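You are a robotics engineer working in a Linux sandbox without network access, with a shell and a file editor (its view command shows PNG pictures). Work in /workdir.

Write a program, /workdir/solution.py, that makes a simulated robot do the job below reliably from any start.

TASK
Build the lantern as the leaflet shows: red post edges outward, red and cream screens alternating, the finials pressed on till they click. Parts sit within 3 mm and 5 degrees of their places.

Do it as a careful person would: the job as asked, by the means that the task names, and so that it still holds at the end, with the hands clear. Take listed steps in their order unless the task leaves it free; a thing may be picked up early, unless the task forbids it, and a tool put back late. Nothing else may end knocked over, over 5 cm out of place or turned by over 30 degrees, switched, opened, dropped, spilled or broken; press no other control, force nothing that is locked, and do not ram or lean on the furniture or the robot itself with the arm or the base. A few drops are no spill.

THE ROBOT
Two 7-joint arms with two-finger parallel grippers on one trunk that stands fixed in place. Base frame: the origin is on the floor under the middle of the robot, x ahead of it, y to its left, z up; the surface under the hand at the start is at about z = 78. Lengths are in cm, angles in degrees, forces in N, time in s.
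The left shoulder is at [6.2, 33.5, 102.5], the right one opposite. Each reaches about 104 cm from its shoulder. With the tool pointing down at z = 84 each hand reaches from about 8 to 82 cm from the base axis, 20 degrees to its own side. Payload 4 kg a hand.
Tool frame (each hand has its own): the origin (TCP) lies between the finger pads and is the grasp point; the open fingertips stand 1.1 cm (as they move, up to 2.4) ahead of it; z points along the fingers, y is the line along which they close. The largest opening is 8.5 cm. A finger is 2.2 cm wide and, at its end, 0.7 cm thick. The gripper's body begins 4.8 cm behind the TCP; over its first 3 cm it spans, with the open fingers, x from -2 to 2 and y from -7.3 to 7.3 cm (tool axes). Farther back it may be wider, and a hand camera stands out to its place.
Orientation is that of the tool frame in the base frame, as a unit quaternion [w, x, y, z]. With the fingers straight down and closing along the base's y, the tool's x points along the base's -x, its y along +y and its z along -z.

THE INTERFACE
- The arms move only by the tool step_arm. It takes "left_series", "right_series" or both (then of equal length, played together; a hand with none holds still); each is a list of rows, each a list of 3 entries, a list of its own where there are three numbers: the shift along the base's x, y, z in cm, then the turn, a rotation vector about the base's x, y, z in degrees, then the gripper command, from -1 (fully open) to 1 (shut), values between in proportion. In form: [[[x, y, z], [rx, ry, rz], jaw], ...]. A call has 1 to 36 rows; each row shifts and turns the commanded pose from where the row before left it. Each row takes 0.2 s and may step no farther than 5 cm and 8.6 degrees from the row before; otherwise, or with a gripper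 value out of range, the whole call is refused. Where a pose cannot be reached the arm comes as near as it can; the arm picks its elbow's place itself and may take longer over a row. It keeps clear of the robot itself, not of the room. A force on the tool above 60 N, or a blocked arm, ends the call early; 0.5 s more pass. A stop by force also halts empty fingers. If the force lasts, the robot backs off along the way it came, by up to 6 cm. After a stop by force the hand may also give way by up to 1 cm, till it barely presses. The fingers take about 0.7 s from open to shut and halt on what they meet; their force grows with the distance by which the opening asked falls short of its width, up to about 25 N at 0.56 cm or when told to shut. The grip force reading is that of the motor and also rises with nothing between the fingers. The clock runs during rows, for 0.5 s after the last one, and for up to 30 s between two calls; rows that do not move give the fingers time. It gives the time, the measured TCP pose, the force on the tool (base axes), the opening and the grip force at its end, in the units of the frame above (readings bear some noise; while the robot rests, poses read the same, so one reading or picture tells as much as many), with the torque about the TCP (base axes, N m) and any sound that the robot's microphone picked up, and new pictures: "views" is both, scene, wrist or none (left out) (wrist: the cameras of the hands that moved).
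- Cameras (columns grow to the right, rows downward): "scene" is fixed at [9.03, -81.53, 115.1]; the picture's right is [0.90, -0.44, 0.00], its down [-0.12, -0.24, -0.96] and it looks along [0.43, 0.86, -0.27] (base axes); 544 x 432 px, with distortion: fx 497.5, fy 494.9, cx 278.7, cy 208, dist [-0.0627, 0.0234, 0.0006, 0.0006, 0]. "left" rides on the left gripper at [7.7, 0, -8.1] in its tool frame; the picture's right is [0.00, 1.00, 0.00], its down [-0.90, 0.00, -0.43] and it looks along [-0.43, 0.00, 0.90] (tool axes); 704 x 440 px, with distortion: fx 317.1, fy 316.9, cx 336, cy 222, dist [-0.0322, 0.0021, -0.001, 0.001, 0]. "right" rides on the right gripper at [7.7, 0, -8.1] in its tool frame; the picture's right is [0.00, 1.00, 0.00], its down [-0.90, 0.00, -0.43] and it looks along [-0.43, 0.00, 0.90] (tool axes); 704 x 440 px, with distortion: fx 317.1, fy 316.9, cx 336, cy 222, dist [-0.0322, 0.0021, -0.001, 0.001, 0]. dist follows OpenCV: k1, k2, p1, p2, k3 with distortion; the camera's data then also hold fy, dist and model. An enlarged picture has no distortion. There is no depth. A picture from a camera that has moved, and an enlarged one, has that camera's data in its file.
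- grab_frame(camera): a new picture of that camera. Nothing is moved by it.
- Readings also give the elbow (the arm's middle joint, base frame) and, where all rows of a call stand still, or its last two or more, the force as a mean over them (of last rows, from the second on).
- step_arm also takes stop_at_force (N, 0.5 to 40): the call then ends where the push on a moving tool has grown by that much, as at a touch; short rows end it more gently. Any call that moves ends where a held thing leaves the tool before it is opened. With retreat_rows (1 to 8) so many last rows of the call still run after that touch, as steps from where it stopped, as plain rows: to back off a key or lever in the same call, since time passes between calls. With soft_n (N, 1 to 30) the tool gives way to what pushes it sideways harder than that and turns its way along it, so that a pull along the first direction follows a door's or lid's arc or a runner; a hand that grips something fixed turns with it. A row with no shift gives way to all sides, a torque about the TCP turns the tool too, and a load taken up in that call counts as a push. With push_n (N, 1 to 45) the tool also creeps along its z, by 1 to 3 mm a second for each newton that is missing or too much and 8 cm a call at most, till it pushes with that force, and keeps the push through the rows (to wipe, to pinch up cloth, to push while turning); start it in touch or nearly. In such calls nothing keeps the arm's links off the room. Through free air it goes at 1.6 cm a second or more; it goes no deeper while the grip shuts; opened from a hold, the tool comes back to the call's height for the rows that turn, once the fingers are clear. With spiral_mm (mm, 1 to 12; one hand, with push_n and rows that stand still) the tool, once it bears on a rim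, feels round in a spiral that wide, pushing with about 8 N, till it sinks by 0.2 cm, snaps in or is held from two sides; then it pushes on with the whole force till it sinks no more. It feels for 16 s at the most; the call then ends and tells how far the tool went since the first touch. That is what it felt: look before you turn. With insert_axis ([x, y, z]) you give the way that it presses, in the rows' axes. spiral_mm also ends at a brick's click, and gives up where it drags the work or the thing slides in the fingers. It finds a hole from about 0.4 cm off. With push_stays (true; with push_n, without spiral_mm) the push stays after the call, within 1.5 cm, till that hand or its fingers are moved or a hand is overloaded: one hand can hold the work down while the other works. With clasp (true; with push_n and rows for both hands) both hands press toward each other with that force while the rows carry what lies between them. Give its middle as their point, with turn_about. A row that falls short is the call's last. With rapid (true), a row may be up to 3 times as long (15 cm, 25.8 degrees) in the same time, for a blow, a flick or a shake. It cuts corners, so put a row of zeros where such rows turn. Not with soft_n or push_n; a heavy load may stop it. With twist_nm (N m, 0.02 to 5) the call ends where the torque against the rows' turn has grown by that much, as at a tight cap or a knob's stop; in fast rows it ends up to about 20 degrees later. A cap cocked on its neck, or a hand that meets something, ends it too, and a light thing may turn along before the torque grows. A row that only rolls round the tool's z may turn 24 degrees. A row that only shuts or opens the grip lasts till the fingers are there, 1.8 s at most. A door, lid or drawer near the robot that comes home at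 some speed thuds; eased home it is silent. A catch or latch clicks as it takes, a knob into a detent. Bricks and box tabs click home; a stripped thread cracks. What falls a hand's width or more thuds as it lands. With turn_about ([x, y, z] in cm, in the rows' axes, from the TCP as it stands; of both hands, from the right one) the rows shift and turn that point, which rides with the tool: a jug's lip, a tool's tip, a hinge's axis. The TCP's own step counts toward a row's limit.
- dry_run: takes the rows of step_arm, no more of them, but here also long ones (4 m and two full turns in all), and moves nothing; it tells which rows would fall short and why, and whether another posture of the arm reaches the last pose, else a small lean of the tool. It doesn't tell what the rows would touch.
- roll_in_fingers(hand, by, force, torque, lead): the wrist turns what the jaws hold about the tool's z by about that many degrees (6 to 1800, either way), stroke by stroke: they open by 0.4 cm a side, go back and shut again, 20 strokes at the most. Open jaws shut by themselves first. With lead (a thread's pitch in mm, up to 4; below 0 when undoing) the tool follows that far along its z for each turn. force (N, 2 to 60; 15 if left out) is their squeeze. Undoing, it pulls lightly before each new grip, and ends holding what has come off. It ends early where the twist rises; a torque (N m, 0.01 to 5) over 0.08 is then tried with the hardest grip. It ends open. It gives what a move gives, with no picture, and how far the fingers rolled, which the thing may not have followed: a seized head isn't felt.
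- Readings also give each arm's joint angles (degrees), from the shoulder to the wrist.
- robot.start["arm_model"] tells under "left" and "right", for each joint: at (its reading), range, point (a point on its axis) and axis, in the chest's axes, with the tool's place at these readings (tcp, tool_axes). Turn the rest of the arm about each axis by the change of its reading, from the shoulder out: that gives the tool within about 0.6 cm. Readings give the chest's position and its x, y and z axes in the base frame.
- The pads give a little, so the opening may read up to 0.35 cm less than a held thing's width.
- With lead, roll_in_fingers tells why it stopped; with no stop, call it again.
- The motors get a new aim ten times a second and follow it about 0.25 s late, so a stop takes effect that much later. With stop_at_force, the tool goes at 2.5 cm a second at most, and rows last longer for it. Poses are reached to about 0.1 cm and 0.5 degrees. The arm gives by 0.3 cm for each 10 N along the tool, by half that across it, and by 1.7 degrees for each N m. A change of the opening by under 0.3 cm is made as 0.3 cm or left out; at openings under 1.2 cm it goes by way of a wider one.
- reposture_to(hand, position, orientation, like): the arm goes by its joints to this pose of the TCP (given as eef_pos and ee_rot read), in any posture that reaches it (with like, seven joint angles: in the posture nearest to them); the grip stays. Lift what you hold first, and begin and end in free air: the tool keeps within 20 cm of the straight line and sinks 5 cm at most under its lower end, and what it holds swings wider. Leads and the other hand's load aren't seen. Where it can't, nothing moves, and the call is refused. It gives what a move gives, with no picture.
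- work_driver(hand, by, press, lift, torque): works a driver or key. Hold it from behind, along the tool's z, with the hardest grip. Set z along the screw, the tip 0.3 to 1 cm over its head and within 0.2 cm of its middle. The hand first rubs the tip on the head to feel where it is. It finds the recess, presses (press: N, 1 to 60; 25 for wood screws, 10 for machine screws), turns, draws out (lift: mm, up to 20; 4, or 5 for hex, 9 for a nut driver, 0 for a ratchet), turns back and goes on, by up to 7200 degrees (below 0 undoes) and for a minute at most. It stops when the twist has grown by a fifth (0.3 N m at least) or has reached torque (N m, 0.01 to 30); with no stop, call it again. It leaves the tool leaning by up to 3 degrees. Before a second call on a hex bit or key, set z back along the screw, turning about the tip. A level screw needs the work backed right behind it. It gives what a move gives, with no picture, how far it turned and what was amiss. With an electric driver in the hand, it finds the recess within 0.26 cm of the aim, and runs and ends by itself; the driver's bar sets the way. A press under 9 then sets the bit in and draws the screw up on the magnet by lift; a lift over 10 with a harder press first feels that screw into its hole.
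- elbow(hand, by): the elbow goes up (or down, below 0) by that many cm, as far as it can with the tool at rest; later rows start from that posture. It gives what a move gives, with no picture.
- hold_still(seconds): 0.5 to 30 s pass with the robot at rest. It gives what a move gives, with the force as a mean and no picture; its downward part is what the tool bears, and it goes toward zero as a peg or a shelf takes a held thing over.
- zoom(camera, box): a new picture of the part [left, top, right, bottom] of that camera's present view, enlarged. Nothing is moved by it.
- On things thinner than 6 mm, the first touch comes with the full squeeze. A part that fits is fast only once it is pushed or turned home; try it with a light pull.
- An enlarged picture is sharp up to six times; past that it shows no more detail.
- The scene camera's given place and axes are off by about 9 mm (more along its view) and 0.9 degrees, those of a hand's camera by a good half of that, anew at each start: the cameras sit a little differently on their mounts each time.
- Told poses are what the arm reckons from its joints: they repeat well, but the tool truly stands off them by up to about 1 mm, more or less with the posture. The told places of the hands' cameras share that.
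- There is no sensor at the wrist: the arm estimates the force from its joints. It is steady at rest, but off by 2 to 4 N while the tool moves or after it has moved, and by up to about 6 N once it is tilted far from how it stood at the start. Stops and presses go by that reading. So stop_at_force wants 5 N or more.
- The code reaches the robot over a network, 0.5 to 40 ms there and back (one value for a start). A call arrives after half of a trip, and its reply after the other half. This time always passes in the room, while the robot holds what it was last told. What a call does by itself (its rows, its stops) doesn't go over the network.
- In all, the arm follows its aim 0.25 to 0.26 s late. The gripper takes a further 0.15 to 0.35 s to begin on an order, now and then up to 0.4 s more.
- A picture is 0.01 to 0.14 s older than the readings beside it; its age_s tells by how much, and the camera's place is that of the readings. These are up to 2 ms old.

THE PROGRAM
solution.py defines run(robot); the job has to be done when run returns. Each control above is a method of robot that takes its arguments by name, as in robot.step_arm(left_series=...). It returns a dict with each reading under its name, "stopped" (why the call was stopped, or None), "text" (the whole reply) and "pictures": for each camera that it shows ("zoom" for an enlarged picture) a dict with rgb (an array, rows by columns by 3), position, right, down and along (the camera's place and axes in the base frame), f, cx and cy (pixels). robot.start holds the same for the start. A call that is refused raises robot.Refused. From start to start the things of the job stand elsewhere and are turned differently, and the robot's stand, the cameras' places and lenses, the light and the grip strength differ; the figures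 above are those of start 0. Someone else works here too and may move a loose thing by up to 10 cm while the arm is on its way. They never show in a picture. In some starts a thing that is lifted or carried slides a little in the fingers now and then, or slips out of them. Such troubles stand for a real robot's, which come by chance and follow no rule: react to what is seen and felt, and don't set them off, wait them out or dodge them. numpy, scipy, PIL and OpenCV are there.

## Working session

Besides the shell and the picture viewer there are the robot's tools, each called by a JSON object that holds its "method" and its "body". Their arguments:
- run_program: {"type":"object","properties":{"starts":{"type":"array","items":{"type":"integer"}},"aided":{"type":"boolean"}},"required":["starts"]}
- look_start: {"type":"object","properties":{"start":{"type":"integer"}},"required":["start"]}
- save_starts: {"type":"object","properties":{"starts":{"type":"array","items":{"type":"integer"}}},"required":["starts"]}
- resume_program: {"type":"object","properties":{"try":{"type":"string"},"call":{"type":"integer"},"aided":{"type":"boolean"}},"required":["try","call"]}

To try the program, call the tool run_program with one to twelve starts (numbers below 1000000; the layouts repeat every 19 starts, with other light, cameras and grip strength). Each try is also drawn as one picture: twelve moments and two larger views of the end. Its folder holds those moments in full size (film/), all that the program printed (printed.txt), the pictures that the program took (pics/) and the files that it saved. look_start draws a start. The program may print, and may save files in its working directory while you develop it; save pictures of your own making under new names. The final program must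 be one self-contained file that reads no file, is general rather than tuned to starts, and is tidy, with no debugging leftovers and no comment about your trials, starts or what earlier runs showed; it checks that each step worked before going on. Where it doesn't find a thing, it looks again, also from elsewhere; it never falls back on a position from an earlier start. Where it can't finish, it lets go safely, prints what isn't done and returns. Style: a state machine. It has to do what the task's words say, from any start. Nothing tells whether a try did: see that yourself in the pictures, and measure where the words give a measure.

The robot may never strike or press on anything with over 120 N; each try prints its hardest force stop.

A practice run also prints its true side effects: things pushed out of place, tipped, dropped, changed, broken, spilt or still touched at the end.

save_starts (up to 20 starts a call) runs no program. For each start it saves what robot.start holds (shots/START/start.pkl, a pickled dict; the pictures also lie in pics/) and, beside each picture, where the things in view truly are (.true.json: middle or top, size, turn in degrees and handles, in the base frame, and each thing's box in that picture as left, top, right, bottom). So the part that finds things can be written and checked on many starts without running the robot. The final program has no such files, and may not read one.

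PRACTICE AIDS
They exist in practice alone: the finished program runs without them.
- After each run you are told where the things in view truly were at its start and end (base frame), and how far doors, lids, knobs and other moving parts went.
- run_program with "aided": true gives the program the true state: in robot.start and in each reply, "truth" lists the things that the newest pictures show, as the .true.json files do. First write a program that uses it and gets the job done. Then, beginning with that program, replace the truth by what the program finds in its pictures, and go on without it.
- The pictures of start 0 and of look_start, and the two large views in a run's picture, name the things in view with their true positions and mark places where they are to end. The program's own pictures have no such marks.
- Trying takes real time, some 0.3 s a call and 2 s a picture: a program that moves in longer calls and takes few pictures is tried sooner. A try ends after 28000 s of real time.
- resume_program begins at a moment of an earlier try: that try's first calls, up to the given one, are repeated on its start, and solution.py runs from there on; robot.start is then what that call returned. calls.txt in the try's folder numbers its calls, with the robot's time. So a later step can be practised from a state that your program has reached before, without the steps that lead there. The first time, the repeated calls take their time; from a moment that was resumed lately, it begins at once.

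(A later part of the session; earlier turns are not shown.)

{"method": "run_program", "body": {"starts": [56,61,62,63,64,65,66,67,68,69,70,71], "aided": true}}

```text
start 56: the program ran to its end; ended at 995 s after 619 calls; force stops 0; side effects: none; picture: runs/027_start56/film.png
truly, at the start (base frame, cm): lantern base middle [39.5, -1.2, 79.3], turned 108.0 degrees; battery candle middle [38.0, 18.1, 82.8], turned -79.0 degrees; top ring middle [38.9, -28.1, 80.5], turned -87.0 degrees; lantern post middle [48.1, 31.6, 86.7], turned -89.0 degrees; lantern screen middle [51.6, -32.7, 84.7], turned -87.0 degrees; lantern post middle [48.2, 24.6, 86.7], turned -89.0 degrees; lantern screen middle [51.1, -22.3, 84.7], turned -87.0 degrees; lantern post middle [48.3, 17.6, 86.7], turned -89.0 degrees; lantern screen middle [55.6, -22.1, 84.7], turned -87.0 degrees; lantern post middle [55.1, 31.7, 86.7], turned -89.0 degrees; lantern screen middle [56.1, -32.5, 84.7], turned -87.0 degrees; lantern post middle [55.2, 24.7, 86.7], turned -89.0 degrees; lantern screen middle [60.6, -32.2, 84.7], turned -87.0 degrees; lantern post middle [55.3, 17.7, 86.7], turned -89.0 degrees; lantern screen middle [60.1, -21.8, 84.7], turned -87.0 degrees; brass finial middle [32.5, 27.4, 79.7], turned -44.0 degrees
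truly, at the end (base frame, cm): lantern base middle [39.5, -1.2, 79.3], turned 108.0 degrees; battery candle middle [39.4, -1.1, 83.2], turned -77.0 degrees; top ring middle [39.5, -1.2, 93.2], turned -72.0 degrees; lantern post middle [41.9, -8.6, 87.0], turned -70.0 degrees; lantern screen middle [34.4, 3.5, 86.6], turned -132.0 degrees; lantern post middle [47.2, -2.8, 87.0], turned -12.0 degrees; lantern screen middle [32.9, -3.2, 86.6], turned -73.0 degrees; lantern post middle [44.8, 4.7, 87.1], turned 48.0 degrees; lantern screen middle [38.0, -8.0, 86.6], turned -12.0 degrees; lantern post middle [31.8, 0.5, 87.0], turned 168.0 degrees; lantern screen middle [41.0, 5.6, 86.6], turned -13.0 degrees; lantern post middle [34.2, -7.0, 87.1], turned -132.0 degrees; lantern screen middle [46.2, 1.0, 86.6], turned -72.0 degrees; lantern post middle [37.1, 6.3, 87.0], turned 108.0 degrees; lantern screen middle [44.7, -5.8, 86.6], turned -132.0 degrees; brass finial middle [37.1, 6.4, 95.0], turned 51.0 degrees
carry: the part slipped out of the fingers
relay: the part slipped out of the fingers
the lantern is built

start 61: the program ran to its end; ended at 949 s after 611 calls; force stops 0; side effects: none; picture: runs/027_start61/film.png
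truly, at the start (base frame, cm): lantern base middle [47.3, -2.3, 79.3], turned 7.0 degrees; battery candle middle [41.2, 8.5, 80.6], turned 175.0 degrees; top ring middle [40.2, -25.5, 80.5], turned -94.0 degrees; lantern post middle [48.0, 32.1, 86.7], turned -90.0 degrees; lantern screen middle [52.3, -31.4, 84.7], turned -94.0 degrees; lantern post middle [48.0, 25.1, 86.7], turned -90.0 degrees; lantern screen middle [53.0, -21.1, 84.7], turned -94.0 degrees; lantern post middle [48.0, 18.1, 86.7], turned -90.0 degrees; lantern screen middle [57.5, -21.3, 84.7], turned -94.0 degrees; lantern post middle [55.0, 32.1, 86.7], turned -90.0 degrees; lantern screen middle [56.8, -31.7, 84.7], turned -94.0 degrees; lantern post middle [55.0, 25.1, 86.7], turned -90.0 degrees; lantern screen middle [61.3, -32.0, 84.7], turned -94.0 degrees; lantern post middle [55.0, 18.1, 86.7], turned -90.0 degrees; lantern screen middle [62.0, -21.6, 84.7], turned -94.0 degrees; brass finial middle [34.4, 35.7, 79.7], turned 109.0 degrees
truly, at the end (base frame, cm): lantern base middle [47.3, -2.3, 79.3], turned 7.0 degrees; battery candle middle [47.3, -2.3, 83.2], turned 113.0 degrees; top ring middle [47.2, -2.3, 93.2], turned -113.0 degrees; lantern post middle [44.2, -9.5, 87.0], turned -113.0 degrees; lantern post middle [39.5, -3.3, 87.0], turned -174.0 degrees; lantern screen middle [46.5, 4.6, 86.6], turned -173.0 degrees; lantern post middle [50.4, 5.0, 87.0], turned 67.0 degrees; lantern screen middle [48.2, -9.1, 86.6], turned -172.0 degrees; lantern post middle [52.0, -8.5, 87.0], turned -52.0 degrees; lantern screen middle [53.6, -4.9, 86.6], turned -113.0 degrees; lantern post middle [55.1, -1.3, 87.0], turned 7.0 degrees; lantern screen middle [52.8, 1.9, 86.6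], turned -53.0 degrees; lantern post middle [42.6, 4.0, 87.0], turned 127.0 degrees; lantern screen middle [41.7, -6.5, 86.6], turned -53.0 degrees; brass finial middle [44.1, -9.7, 95.0], turned 83.0 degrees; brass finial middle [55.2, -1.3, 95.0], turned 36.0 degrees
take: the finial is not where it was
take: the finial lies otherwise than it seemed
the lantern is built

start 62: the program ran to its end; ended at 1022 s after 654 calls; force stops 0; side effects: none; picture: runs/027_start62/film.png
truly, at the start (base frame, cm): lantern base middle [44.8, -2.2, 79.3], turned -83.0 degrees; battery candle middle [35.7, 17.4, 82.8], turned 38.0 degrees; top ring middle [39.7, -28.1, 80.5], turned -85.0 degrees; lantern post middle [48.0, 32.1, 86.7], turned -90.0 degrees; lantern screen middle [52.6, -32.2, 84.7], turned -85.0 degrees; lantern post middle [48.0, 25.1, 86.7], turned -90.0 degrees; lantern screen middle [51.7, -21.8, 84.7], turned -85.0 degrees; lantern post middle [48.0, 18.1, 86.7], turned -90.0 degrees; lantern screen middle [56.2, -21.4, 84.7], turned -85.0 degrees; lantern post middle [55.0, 32.1, 86.7], turned -90.0 degrees; lantern screen middle [57.1, -31.8, 84.7], turned -85.0 degrees; lantern post middle [55.0, 25.1, 86.7], turned -90.0 degrees; lantern screen middle [61.6, -31.4, 84.7], turned -85.0 degrees; lantern post middle [55.0, 18.1, 86.7], turned -90.0 degrees; lantern screen middle [60.6, -21.0, 84.7], turned -85.0 degrees; brass finial middle [43.3, 35.4, 79.7], turned -49.0 degrees
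truly, at the end (base frame, cm): lantern base middle [44.8, -2.2, 79.3], turned -83.0 degrees; battery candle middle [44.7, -2.2, 83.2], turned 45.0 degrees; top ring middle [44.9, -2.2, 93.2], turned -84.0 degrees; lantern post middle [51.2, 2.5, 87.0], turned 37.0 degrees; lantern screen middle [42.1, -8.5, 86.6], turned -23.0 degrees; lantern post middle [38.6, -6.9, 87.0], turned -143.0 degrees; lantern screen middle [49.1, -7.7, 86.6], turned -143.0 degrees; lantern post middle [37.7, 0.9, 87.0], turned 158.0 degrees; lantern screen middle [40.8, 3.4, 86.6], turned -143.0 degrees; lantern post middle [44.0, 5.6, 87.0], turned 97.0 degrees; lantern screen middle [47.7, 4.2, 86.6], turned -23.0 degrees; lantern post middle [45.8, -10.0, 87.0], turned -83.0 degrees; lantern post middle [52.1, -5.3, 87.1], turned -23.0 degrees; lantern screen middle [38.0, -3.0, 86.6], turned -83.0 degrees; brass finial middle [37.5, 1.0, 95.0], turned 68.0 degrees; brass finial middle [52.2, -5.4, 95.0], turned -175.0 degrees
carry: the part slipped out of the fingers
carry: the part slipped out of the fingers
take: the fingers did not get the finial
take: the finial is not where it was
the lantern is built

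start 63: the program ran to its end; ended at 1001 s after 632 calls; force stops 0; side effects: none; picture: runs/027_start63/film.png
truly, at the start (base frame, cm): lantern base middle [50.1, -6.9, 79.3], turned -89.0 degrees; battery candle middle [28.9, 5.6, 82.0], turned -28.0 degrees; top ring middle [34.4, -34.2, 80.5], turned -92.0 degrees; lantern post middle [43.0, 27.1, 86.7], turned -90.0 degrees; lantern screen middle [46.7, -39.7, 84.7], turned -92.0 degrees; lantern post middle [43.0, 20.1, 86.7], turned -90.0 degrees; lantern screen middle [47.0, -29.3, 84.7], turned -92.0 degrees; lantern post middle [43.0, 13.1, 86.7], turned -90.0 degrees; lantern screen middle [51.5, -29.5, 84.7], turned -92.0 degrees; lantern post middle [50.0, 27.1, 86.7], turned -90.0 degrees; lantern screen middle [51.2, -39.9, 84.7], turned -92.0 degrees; lantern post middle [50.0, 20.1, 86.7], turned -90.0 degrees; lantern screen middle [55.7, -40.0, 84.7], turned -92.0 degrees; lantern post middle [50.0, 13.1, 86.7], turned -90.0 degrees; lantern screen middle [56.0, -29.6, 84.7], turned -92.0 degrees; brass finial middle [38.7, 27.1, 79.7], turned 40.0 degrees
truly, at the end (base frame, cm): lantern base middle [49.2, -5.7, 79.3], turned -90.0 degrees; battery candle middle [49.1, -5.6, 83.2], turned -118.0 degrees; top ring middle [49.2, -5.8, 93.2], turned -90.0 degrees; lantern post middle [49.1, 2.1, 87.0], turned 90.0 degrees; lantern screen middle [45.7, -11.8, 86.6], turned -30.0 degrees; lantern post middle [49.2, -13.6, 87.0], turned -90.0 degrees; lantern screen middle [52.7, 0.3, 86.6], turned -30.0 degrees; lantern post middle [56.0, -1.8, 87.0], turned 30.0 degrees; lantern screen middle [45.7, 0.3, 86.6], turned -150.0 degrees; lantern post middle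 [42.3, -1.9, 87.0], turned 150.0 degrees; lantern screen middle [52.7, -11.7, 86.6], turned -149.0 degrees; lantern post middle [56.0, -9.6, 87.0], turned -30.0 degrees; lantern screen middle [56.2, -5.7, 86.6], turned -90.0 degrees; lantern post middle [42.4, -9.7, 87.0], turned -150.0 degrees; lantern screen middle [42.2, -5.9, 86.6], turned -90.0 degrees; brass finial middle [49.1, 2.3, 95.0], turned -150.0 degrees
take: the part slipped out of the fingers
take: the part slipped out of the fingers
take: the finial lies otherwise than it seemed
choose: no finial can be taken
take: the finial lies otherwise than it seemed
the lantern is built

start 64: the program ran to its end; ended at 954 s after 619 calls; force stops 0; side effects: none; picture: runs/027_start64/film.png
truly, at the start (base frame, cm): lantern base middle [50.8, -0.3, 79.3], turned 13.0 degrees; battery candle middle [34.6, 10.4, 82.0], turned 37.0 degrees; top ring middle [39.6, -28.1, 80.5], turned -95.0 degrees; lantern post middle [50.6, 33.3, 86.7], turned -92.0 degrees; lantern screen middle [51.7, -34.2, 84.7], turned -95.0 degrees; lantern post middle [50.3, 26.3, 86.7], turned -92.0 degrees; lantern screen middle [52.5, -23.9, 84.7], turned -95.0 degrees; lantern post middle [50.0, 19.3, 86.7], turned -92.0 degrees; lantern screen middle [57.0, -24.2, 84.7], turned -95.0 degrees; lantern post middle [57.6, 33.0, 86.7], turned -92.0 degrees; lantern screen middle [56.2, -34.6, 84.7], turned -95.0 degrees; lantern post middle [57.3, 26.0, 86.7], turned -92.0 degrees; lantern screen middle [60.6, -34.9, 84.7], turned -95.0 degrees; lantern post middle [57.0, 19.0, 86.7], turned -92.0 degrees; lantern screen middle [61.5, -24.6, 84.7], turned -95.0 degrees; brass finial middle [46.1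, 31.9, 79.7], turned 11.0 degrees
truly, at the end (base frame, cm): lantern base middle [50.3, -1.1, 79.3], turned 13.0 degrees; battery candle middle [50.4, -1.0, 83.2], turned -55.0 degrees; top ring middle [50.3, -1.1, 93.2], turned -107.0 degrees; lantern post middle [48.1, -8.6, 87.0], turned -106.0 degrees; lantern screen middle [55.3, 3.6, 86.6], turned -47.0 degrees; lantern post middle [55.7, -6.9, 87.1], turned -46.0 degrees; lantern screen middle [57.0, -3.2, 86.6], turned -107.0 degrees; lantern post middle [58.0, 0.7, 87.0], turned 14.0 degrees; lantern screen middle [43.7, 0.9, 86.6], turned -107.0 degrees; lantern post middle [44.9, 4.6, 87.1], turned 133.0 degrees; lantern screen middle [48.8, 5.6, 86.6], turned -167.0 degrees; lantern post middle [42.7, -2.9, 87.0], turned -167.0 degrees; lantern screen middle [52.0, -7.9, 86.6], turned -166.0 degrees; lantern post middle [52.6, 6.4, 87.0], turned 74.0 degrees; lantern screen middle [45.3, -5.9, 86.6], turned -47.0 degrees; brass finial middle [44.8, 4.7, 95.0], turned -169.0 degrees
carry: the part slipped out of the fingers
take: the part slipped out of the fingers
the lantern is built

start 65: the program ran to its end; ended at 940 s after 590 calls; force stops 0; side effects: none; picture: runs/027_start65/film.png
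truly, at the start (base frame, cm): lantern base middle [55.0, -1.8, 79.3], turned 16.0 degrees; battery candle middle [44.7, 20.0, 82.8], turned -166.0 degrees; top ring middle [44.3, -28.1, 80.5], turned -87.0 degrees; lantern post middle [53.0, 32.1, 86.7], turned -90.0 degrees; lantern screen middle [57.1, -32.7, 84.7], turned -87.0 degrees; lantern post middle [53.0, 25.1, 86.7], turned -90.0 degrees; lantern screen middle [56.6, -22.3, 84.7], turned -87.0 degrees; lantern post middle [53.0, 18.1, 86.7], turned -90.0 degrees; lantern screen middle [61.1, -22.1, 84.7], turned -87.0 degrees; lantern post middle [60.0, 32.1, 86.7], turned -90.0 degrees; lantern screen middle [61.6, -32.5, 84.7], turned -87.0 degrees; lantern post middle [60.0, 25.1, 86.7], turned -90.0 degrees; lantern screen middle [66.1, -32.3, 84.7], turned -87.0 degrees; lantern post middle [60.0, 18.1, 86.7], turned -90.0 degrees; lantern screen middle [65.6, -21.9, 84.7], turned -87.0 degrees; brass finial middle [39.0, 33.5, 80.0], turned -90.0 degrees
truly, at the end (base frame, cm): lantern base middle [51.2, -2.3, 79.3], turned 15.0 degrees; battery candle middle [51.2, -2.2, 83.2], turned 73.0 degrees; top ring middle [51.2, -2.3, 93.2], turned -105.0 degrees; lantern post middle [45.7, 3.3, 87.1], turned 135.0 degrees; lantern screen middle [44.5, -0.4, 86.6], turned -106.0 degrees; lantern post middle [56.7, -7.9, 87.1], turned -45.0 degrees; lantern screen middle [46.2, -7.1, 86.6], turned -45.0 degrees; lantern post middle [53.3, 5.3, 87.0], turned 75.0 degrees; lantern screen middle [53.0, -9.0, 86.6], turned -165.0 degrees; lantern post middle [43.6, -4.3, 87.0], turned -165.0 degrees; lantern screen middle [57.9, -4.0, 86.6], turned -105.0 degrees; lantern post middle [49.1, -9.8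, 87.0], turned -106.0 degrees; lantern screen middle [56.1, 2.7, 86.6], turned -45.0 degrees; lantern post middle [58.8, -0.3, 87.0], turned 15.0 degrees; lantern screen middle [49.5, 4.4, 86.6], turned -165.0 degrees; brass finial middle [58.9, -0.2, 95.0], turned -89.0 degrees
take: the fingers did not get the finial
take: the finial is not where it was
the lantern is built

start 66: the program ran to its end; ended at 851 s after 570 calls; force stops 0; side effects: none; picture: runs/027_start66/film.png
truly, at the start (base frame, cm): lantern base middle [51.1, -2.1, 79.3], turned 14.0 degrees; battery candle middle [41.5, 15.2, 82.8], turned -173.0 degrees; top ring middle [39.3, -26.4, 80.5], turned -92.0 degrees; lantern post middle [48.0, 32.1, 86.7], turned -90.0 degrees; lantern screen middle [51.6, -32.0, 84.7], turned -92.0 degrees; lantern post middle [48.0, 25.1, 86.7], turned -90.0 degrees; lantern screen middle [51.9, -21.6, 84.7], turned -92.0 degrees; lantern post middle [48.0, 18.1, 86.7], turned -90.0 degrees; lantern screen middle [56.4, -21.7, 84.7], turned -92.0 degrees; lantern post middle [55.0, 32.1, 86.7], turned -90.0 degrees; lantern screen middle [56.1, -32.1, 84.7], turned -92.0 degrees; lantern post middle [55.0, 25.1, 86.7], turned -90.0 degrees; lantern screen middle [60.6, -32.3, 84.7], turned -92.0 degrees; lantern post middle [55.0, 18.1, 86.7], turned -90.0 degrees; lantern screen middle [60.9, -21.9, 84.7], turned -92.0 degrees; brass finial middle [31.7, 18.1, 79.7], turned -179.0 degrees
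truly, at the end (base frame, cm): lantern base middle [51.1, -2.1, 79.3], turned 14.0 degrees; battery candle middle [51.1, -2.2, 83.2], turned -174.0 degrees; top ring middle [51.1, -2.1, 93.2], turned -107.0 degrees; lantern post middle [45.7, 3.6, 87.1], turned 133.0 degrees; lantern screen middle [56.1, 2.8, 86.6], turned -47.0 degrees; lantern post middle [48.9, -9.6, 87.0], turned -107.0 degrees; lantern screen middle [57.8, -4.0, 86.6], turned -107.0 degrees; lantern post middle [58.7, -0.3, 87.0], turned 14.0 degrees; lantern screen middle [44.4, -0.1, 86.6], turned -106.0 degrees; lantern post middle [43.4, -3.9, 87.0], turned -167.0 degrees; lantern screen middle [49.4, 4.7, 86.6], turned -166.0 degrees; lantern post middle [56.5, -7.8, 87.1], turned -46.0 degrees; lantern screen middle [52.8, -8.8, 86.6], turned -167.0 degrees; lantern post middle [53.3, 5.5, 87.0], turned 74.0 degrees; lantern screen middle [46.0, -6.9, 86.6], turned -46.0 degrees; brass finial middle [43.3, -4.0, 95.0], turned 75.0 degrees
take: the finial is not where it was
the lantern is built

start 67: the program ran to its end; ended at 966 s after 587 calls; force stops 0; side effects: none; picture: runs/027_start67/film.png
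truly, at the start (base frame, cm): lantern base middle [68.2, -6.7, 79.3], turned 108.0 degrees; battery candle middle [52.8, 3.0, 80.0], turned 1.0 degrees; top ring middle [54.0, -32.1, 80.5], turned -93.0 degrees; lantern post middle [63.0, 27.1, 86.7], turned -90.0 degrees; lantern screen middle [66.2, -38.0, 84.7], turned -93.0 degrees; lantern post middle [63.0, 20.1, 86.7], turned -90.0 degrees; lantern screen middle [66.8, -27.6, 84.7], turned -93.0 degrees; lantern post middle [63.0, 13.1, 86.7], turned -90.0 degrees; lantern screen middle [71.3, -27.8, 84.7], turned -93.0 degrees; lantern post middle [70.0, 27.1, 86.7], turned -90.0 degrees; lantern screen middle [70.7, -38.2, 84.7], turned -93.0 degrees; lantern post middle [70.0, 20.1, 86.7], turned -90.0 degrees; lantern screen middle [75.2, -38.4, 84.7], turned -93.0 degrees; lantern post middle [70.0, 13.1, 86.7], turned -90.0 degrees; lantern screen middle [75.8, -28.0, 84.7], turned -93.0 degrees; brass finial middle [58.4, 27.9, 79.7], turned 1.0 degrees
truly, at the end (base frame, cm): lantern base middle [51.7, -3.4, 79.3], turned 105.0 degrees; battery candle middle [51.6, -3.4, 83.2], turned -163.0 degrees; top ring middle [51.7, -3.4, 93.2], turned -75.0 degrees; lantern post middle [59.3, -5.4, 87.0], turned -15.0 degrees; lantern screen middle [58.4, -1.6, 86.6], turned -75.0 degrees; lantern post middle [57.2, 2.2, 87.0], turned 45.0 degrees; lantern screen middle [53.5, 3.3, 86.6], turned -15.0 degrees; lantern post middle [53.7, -11.0, 87.0], turned -76.0 degrees; lantern screen middle [46.8, 1.5, 86.6], turned -135.0 degrees; lantern post middle [46.1, -9.0, 87.0], turned -135.0 degrees; lantern screen middle [56.6, -8.2, 86.6], turned -135.0 degrees; lantern post middle [49.6, 4.2, 87.0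], turned 105.0 degrees; lantern screen middle [49.9, -10.1, 86.6], turned -14.0 degrees; lantern post middle [44.1, -1.4, 87.0], turned 165.0 degrees; lantern screen middle [45.0, -5.2, 86.6], turned -75.0 degrees; brass finial middle [43.9, -1.4, 95.0], turned -150.0 degrees
the lantern is built

start 68: the program ran to its end; ended at 1036 s after 549 calls; force stops 0; side effects: none; picture: runs/027_start68/film.png
truly, at the start (base frame, cm): lantern base middle [39.2, -9.1, 79.3], turned -171.0 degrees; battery candle middle [35.9, 5.4, 82.0], turned 93.0 degrees; top ring middle [40.1, -33.8, 80.5], turned -88.0 degrees; lantern post middle [48.0, 27.1, 86.7], turned -90.0 degrees; lantern screen middle [52.8, -38.4, 84.7], turned -88.0 degrees; lantern post middle [48.0, 20.1, 86.7], turned -90.0 degrees; lantern screen middle [52.4, -28.1, 84.7], turned -88.0 degrees; lantern post middle [48.0, 13.1, 86.7], turned -90.0 degrees; lantern screen middle [56.9, -27.9, 84.7], turned -88.0 degrees; lantern post middle [55.0, 27.1, 86.7], turned -90.0 degrees; lantern screen middle [57.3, -38.3, 84.7], turned -88.0 degrees; lantern post middle [55.0, 20.1, 86.7], turned -90.0 degrees; lantern screen middle [61.8, -38.1, 84.7], turned -88.0 degrees; lantern post middle [55.0, 13.1, 86.7], turned -90.0 degrees; lantern screen middle [61.4, -27.7, 84.7], turned -88.0 degrees; brass finial middle [31.4, 27.9, 79.7], turned -39.0 degrees
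truly, at the end (base frame, cm): lantern base middle [39.0, -9.3, 79.3], turned -178.0 degrees; battery candle middle [39.0, -9.4, 83.2], turned 100.0 degrees; top ring middle [40.1, -33.8, 80.5], turned -87.0 degrees; lantern post middle [31.2, -9.5, 87.0], turned -178.0 degrees; lantern screen middle [39.2, -16.2, 86.6], turned -178.0 degrees; lantern post middle [35.3, -16.2, 87.0], turned -118.0 degrees; lantern screen middle [49.1, -21.8, 80.2], turned 10.0 degrees; lantern post middle [42.7, -2.4, 87.0], turned 61.0 degrees; lantern screen middle [32.9, -6.1, 86.6], turned -118.0 degrees; lantern post middle [46.8, -9.1, 87.0], turned 2.0 degrees; lantern screen middle [57.3, -38.2, 84.7], turned -88.0 degrees; lantern post middle [43.1, -15.9, 87.0], turned -58.0 degrees; lantern screen middle [44.8, -5.6, 86.6], turned -59.0 degrees; lantern post middle [34.9, -2.6, 87.0], turned 122.0 degrees; lantern screen middle [61.3, -27.7, 84.7], turned -88.0 degrees; brass finial middle [31.5, 28.0, 79.7], turned 44.0 degrees
insert: the cream screen does not go in
insert: the cream screen does not go in
insert: the cream screen does not go in
insert: the cream screen does not go in
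insert: the cream screen does not go in
insert: the cream screen does not go in
insert: the cream screen does not go in
not done: cream screen not in place, cream screen not in place, cream screen not in place, ring not in place, finial not in place, finial not in place, finial not in place, finial not in place, finial not in place, finial not in place

start 69: the program ran to its end; ended at 957 s after 599 calls; force stops 0; side effects: none; picture: runs/027_start69/film.png
truly, at the start (base frame, cm): lantern base middle [43.0, -1.4, 79.3], turned -91.0 degrees; battery candle middle [32.0, 22.4, 82.8], turned -45.0 degrees; top ring middle [39.4, -25.2, 80.5], turned -90.0 degrees; lantern post middle [48.0, 32.1, 86.7], turned -90.0 degrees; lantern screen middle [51.9, -30.4, 84.7], turned -90.0 degrees; lantern post middle [48.0, 25.1, 86.7], turned -90.0 degrees; lantern screen middle [51.8, -20.0, 84.7], turned -90.0 degrees; lantern post middle [48.0, 18.1, 86.7], turned -90.0 degrees; lantern screen middle [56.3, -19.9, 84.7], turned -90.0 degrees; lantern post middle [55.0, 32.1, 86.7], turned -90.0 degrees; lantern screen middle [56.4, -30.3, 84.7], turned -90.0 degrees; lantern post middle [55.0, 25.1, 86.7], turned -90.0 degrees; lantern screen middle [60.9, -30.3, 84.7], turned -90.0 degrees; lantern post middle [55.0, 18.1, 86.7], turned -90.0 degrees; lantern screen middle [60.8, -19.9, 84.7], turned -90.0 degrees; brass finial middle [34.5, 32.3, 79.7], turned 169.0 degrees
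truly, at the end (base frame, cm): lantern base middle [43.0, -1.4, 79.3], turned -91.0 degrees; battery candle middle [42.9, -1.4, 83.2], turned -31.0 degrees; top ring middle [43.0, -1.4, 93.2], turned -91.0 degrees; lantern post middle [36.2, 2.7, 87.1], turned 149.0 degrees; lantern screen middle [36.0, -1.2, 86.6], turned -91.0 degrees; lantern post middle [49.8, -5.4, 87.1], turned -31.0 degrees; lantern screen middle [39.7, 4.7, 86.6], turned -151.0 degrees; lantern post middle [43.2, 6.5, 87.0], turned 89.0 degrees; lantern screen middle [46.5, -7.4, 86.6], turned -150.0 degrees; lantern post middle [36.1, -5.2, 87.0], turned -151.0 degrees; lantern screen middle [50.0, -1.4, 86.6], turned -91.0 degrees; lantern post middle [42.9, -9.3, 87.0], turned -91.0 degrees; lantern screen middle [46.6, 4.6, 86.6], turned -31.0 degrees; lantern post middle [49.9, 2.5, 87.0], turned 29.0 degrees; lantern screen middle [39.5, -7.4, 86.6], turned -31.0 degrees; brass finial middle [42.9, -9.4, 95.0], turned 164.0 degrees
the lantern is built

start 70: the program ran to its end; ended at 1038 s after 623 calls; force stops 0; side effects: none; picture: runs/027_start70/film.png
truly, at the start (base frame, cm): lantern base middle [55.6, -6.6, 79.3], turned -89.0 degrees; battery candle middle [43.7, 15.9, 82.8], turned 137.0 degrees; top ring middle [49.3, -34.5, 80.5], turned -87.0 degrees; lantern post middle [58.0, 27.1, 86.7], turned -90.0 degrees; lantern screen middle [62.1, -39.0, 84.7], turned -87.0 degrees; lantern post middle [58.0, 20.1, 86.7], turned -90.0 degrees; lantern screen middle [61.6, -28.6, 84.7], turned -87.0 degrees; lantern post middle [58.0, 13.1, 86.7], turned -90.0 degrees; lantern screen middle [66.1, -28.4, 84.7], turned -87.0 degrees; lantern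 post middle [65.0, 27.1, 86.7], turned -90.0 degrees; lantern screen middle [66.6, -38.8, 84.7], turned -87.0 degrees; lantern post middle [65.0, 20.1, 86.7], turned -90.0 degrees; lantern screen middle [71.1, -38.6, 84.7], turned -87.0 degrees; lantern post middle [65.0, 13.1, 86.7], turned -90.0 degrees; lantern screen middle [70.5, -28.2, 84.7], turned -87.0 degrees; brass finial middle [41.6, 29.2, 79.7], turned 55.0 degrees
truly, at the end (base frame, cm): lantern base middle [51.1, -3.6, 79.3], turned -85.0 degrees; battery candle middle [51.2, -3.5, 83.2], turned 7.0 degrees; top ring middle [51.1, -3.5, 93.2], turned -86.0 degrees; lantern post middle [57.6, 0.9, 87.0], turned 35.0 degrees; lantern screen middle [58.0, -3.0, 86.6], turned -85.0 degrees; lantern post middle [51.7, -11.4, 87.1], turned -85.0 degrees; lantern screen middle [54.1, 2.7, 86.6], turned -25.0 degrees; lantern post middle [50.4, 4.3, 87.1], turned 95.0 degrees; lantern screen middle [47.1, 2.2, 86.6], turned -146.0 degrees; lantern post middle [44.6, -8.0, 87.0], turned -145.0 degrees; lantern screen middle [55.0, -9.2, 86.6], turned -145.0 degrees; lantern post middle [58.2, -6.9, 87.0], turned -26.0 degrees; lantern screen middle [48.0, -9.8, 86.6], turned -25.0 degrees; lantern post middle [44.0, -0.2, 87.0], turned 154.0 degrees; lantern screen middle [44.1, -4.1, 86.6], turned -86.0 degrees; brass finial middle [44.5, -8.1, 95.0], turned 80.0 degrees
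the lantern is built

start 71: the program ran to its end; ended at 1010 s after 622 calls; force stops 0; side effects: none; picture: runs/027_start71/film.png
truly, at the start (base frame, cm): lantern base middle [48.5, -2.0, 79.3], turned -82.0 degrees; battery candle middle [34.1, 14.8, 82.8], turned -128.0 degrees; top ring middle [39.4, -27.0, 80.5], turned -91.0 degrees; lantern post middle [48.0, 32.1, 86.7], turned -90.0 degrees; lantern screen middle [51.8, -32.4, 84.7], turned -91.0 degrees; lantern post middle [48.0, 25.1, 86.7], turned -90.0 degrees; lantern screen middle [52.0, -22.0, 84.7], turned -91.0 degrees; lantern post middle [48.0, 18.1, 86.7], turned -90.0 degrees; lantern screen middle [56.5, -22.1, 84.7], turned -91.0 degrees; lantern post middle [55.0, 32.1, 86.7], turned -90.0 degrees; lantern screen middle [56.3, -32.5, 84.7], turned -91.0 degrees; lantern post middle [55.0, 25.1, 86.7], turned -90.0 degrees; lantern screen middle [60.8, -32.6, 84.7], turned -91.0 degrees; lantern post middle [55.0, 18.1, 86.7], turned -90.0 degrees; lantern screen middle [61.0, -22.2, 84.7], turned -91.0 degrees; brass finial middle [34.0, 33.5, 80.0], turned -90.0 degrees
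truly, at the end (base frame, cm): lantern base middle [48.5, -2.0, 79.3], turned -82.0 degrees; battery candle middle [48.4, -2.0, 83.2], turned -120.0 degrees; top ring middle [48.5, -1.9, 93.2], turned -82.0 degrees; lantern post middle [47.4, 5.9, 87.1], turned 98.0 degrees; lantern screen middle [45.8, -8.3, 86.6], turned -22.0 degrees; lantern post middle [49.6, -9.8, 87.1], turned -83.0 degrees; lantern screen middle [41.6, -2.9, 86.6], turned -82.0 degrees; lantern post middle [42.3, -6.8, 87.0], turned -142.0 degrees; lantern screen middle [44.3, 3.5, 86.6], turned -142.0 degrees; lantern post middle [55.8, -4.9, 87.0], turned -22.0 degrees; lantern screen middle [51.1, 4.5, 86.6], turned -22.0 degrees; lantern post middle [54.7, 2.9, 87.0], turned 38.0 degrees; lantern post middle [41.2, 1.0, 87.0], turned 158.0 degrees; lantern screen middle [52.8, -7.3, 86.6], turned -142.0 degrees; brass finial middle [56.0, -5.0, 95.0], turned -98.0 degrees; brass finial middle [47.4, 6.0, 95.0], turned -127.0 degrees
take: the fingers did not get the finial
take: the finial is not where it was
take: the finial lies otherwise than it seemed
carry: the part slipped out of the fingers
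the lantern is built
```

```bash
cd /workdir && grep -n "^==" runs/027_start68/log.txt | awk 'NR>44 && NR<90' | cut -c1-200
```

```text
294:== NEXT #175 t285 real477 post@60 
295:== CHOOSE #175 t285 real477 post@120 
296:== TAKE #175 t285 real477 post@120 POST [55.01 13.13 80.51] az-89 ln0.1 ERR[-0.    0.16  0.06] tyaw-90.0 ttilt0 tool [55.   13.26 90.32] fingers [ 0.  0. -1.] cost 0.0 direct True
306:== CARRY #183 t297 real493 post@120 
308:== ALIGN #185 t305 real504 post@120 
315:== INSERT #188 t305 real509 post@120 
327:== CHECK #195 t317 real528 post@120 
330:== NEXT #196 t317 real529 post@120 
331:== CHOOSE #196 t317 real529 red screen@30 
333:== TAKE #198 t324 real536 red screen@30 SCREEN [ 61.68 -37.85  78.77] az3 ln0.1 ERR[-0.11  0.25 -0.03] tyaw-88.0 ttilt0 tool [ 61.7  -37.85  87.98] fingers [-0. -0. -1.] cost 0.0 direct True
343:== CARRY #206 t338 real555 red screen@30 
345:== ALIGN #208 t344 real562 red screen@30 
353:== INSERT #212 t344 real573 red screen@30 
365:== CHECK #219 t363 real610 red screen@30 
368:== NEXT #220 t363 real612 red screen@30 
369:== CHOOSE #220 t363 real612 red screen@-90 
370:== TAKE #220 t363 real612 red screen@-90 SCREEN [ 52.72 -38.32  78.78] az3 ln0.1 ERR[-0.08  0.08 -0.02] tyaw-88.0 ttilt0 tool [ 52.71 -38.32  87.99] fingers [ 0.  0. -1.] cost 0.0 direct True
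380:== CARRY #228 t376 real627 red screen@-90 
382:== ALIGN #230 t381 real635 red screen@-90 
389:== INSERT #233 t381 real641 red screen@-90 
401:== CHECK #240 t401 real666 red screen@-90 
404:== NEXT #241 t401 real667 red screen@-90 
405:== CHOOSE #241 t401 real667 red screen@150 
406:== TAKE #241 t401 real667 red screen@150 SCREEN [ 56.67 -27.74  78.78] az3 ln0.1 ERR[-0.23  0.16 -0.02] tyaw-88.0 ttilt0 tool [ 56.66 -27.74  87.98] fingers [ 0. -0. -1.] cost 0.0 direct True
416:== CARRY #249 t413 real683 red screen@150 
418:== ALIGN #251 t418 real689 red screen@150 
425:== INSERT #254 t418 real694 red screen@150 
437:== CHECK #261 t437 real723 red screen@150 
440:== NEXT #262 t437 real725 red screen@150 
441:== CHOOSE #262 t437 real725 cream screen@-30 
442:== TAKE #262 t437 real725 cream screen@-30 SCREEN [ 52.21 -27.98  78.78] az3 ln0.1 ERR[-0.1   0.12 -0.02] tyaw-88.0 ttilt0 tool [ 52.2  -27.98  87.98] fingers [ 0. -0. -1.] cost 0.0 direct True
452:== CARRY #270 t450 real742 cream screen@-30 
454:== ALIGN #272 t454 real749 cream screen@-30 
461:== INSERT #275 t454 real754 cream screen@-30 
473:== CARRY #281 t470 real780 cream screen@-30 
475:== ALIGN #283 t472 real783 cream screen@-30 
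482:== INSERT #286 t472 real788 cream screen@-30 
490:== CARRY #290 t485 real804 cream screen@-30 
492:== ALIGN #292 t487 real807 cream screen@-30 
499:== INSERT #295 t487 real812 cream screen@-30 
507:== CARRY #299 t499 real826 cream screen@-30 
509:== ALIGN #301 t502 real830 cream screen@-30 
516:== INSERT #304 t502 real835 cream screen@-30 
524:== CARRY #308 t514 real856 cream screen@-30 
526:== ALIGN #310 t516 real859 cream screen@-30 
```

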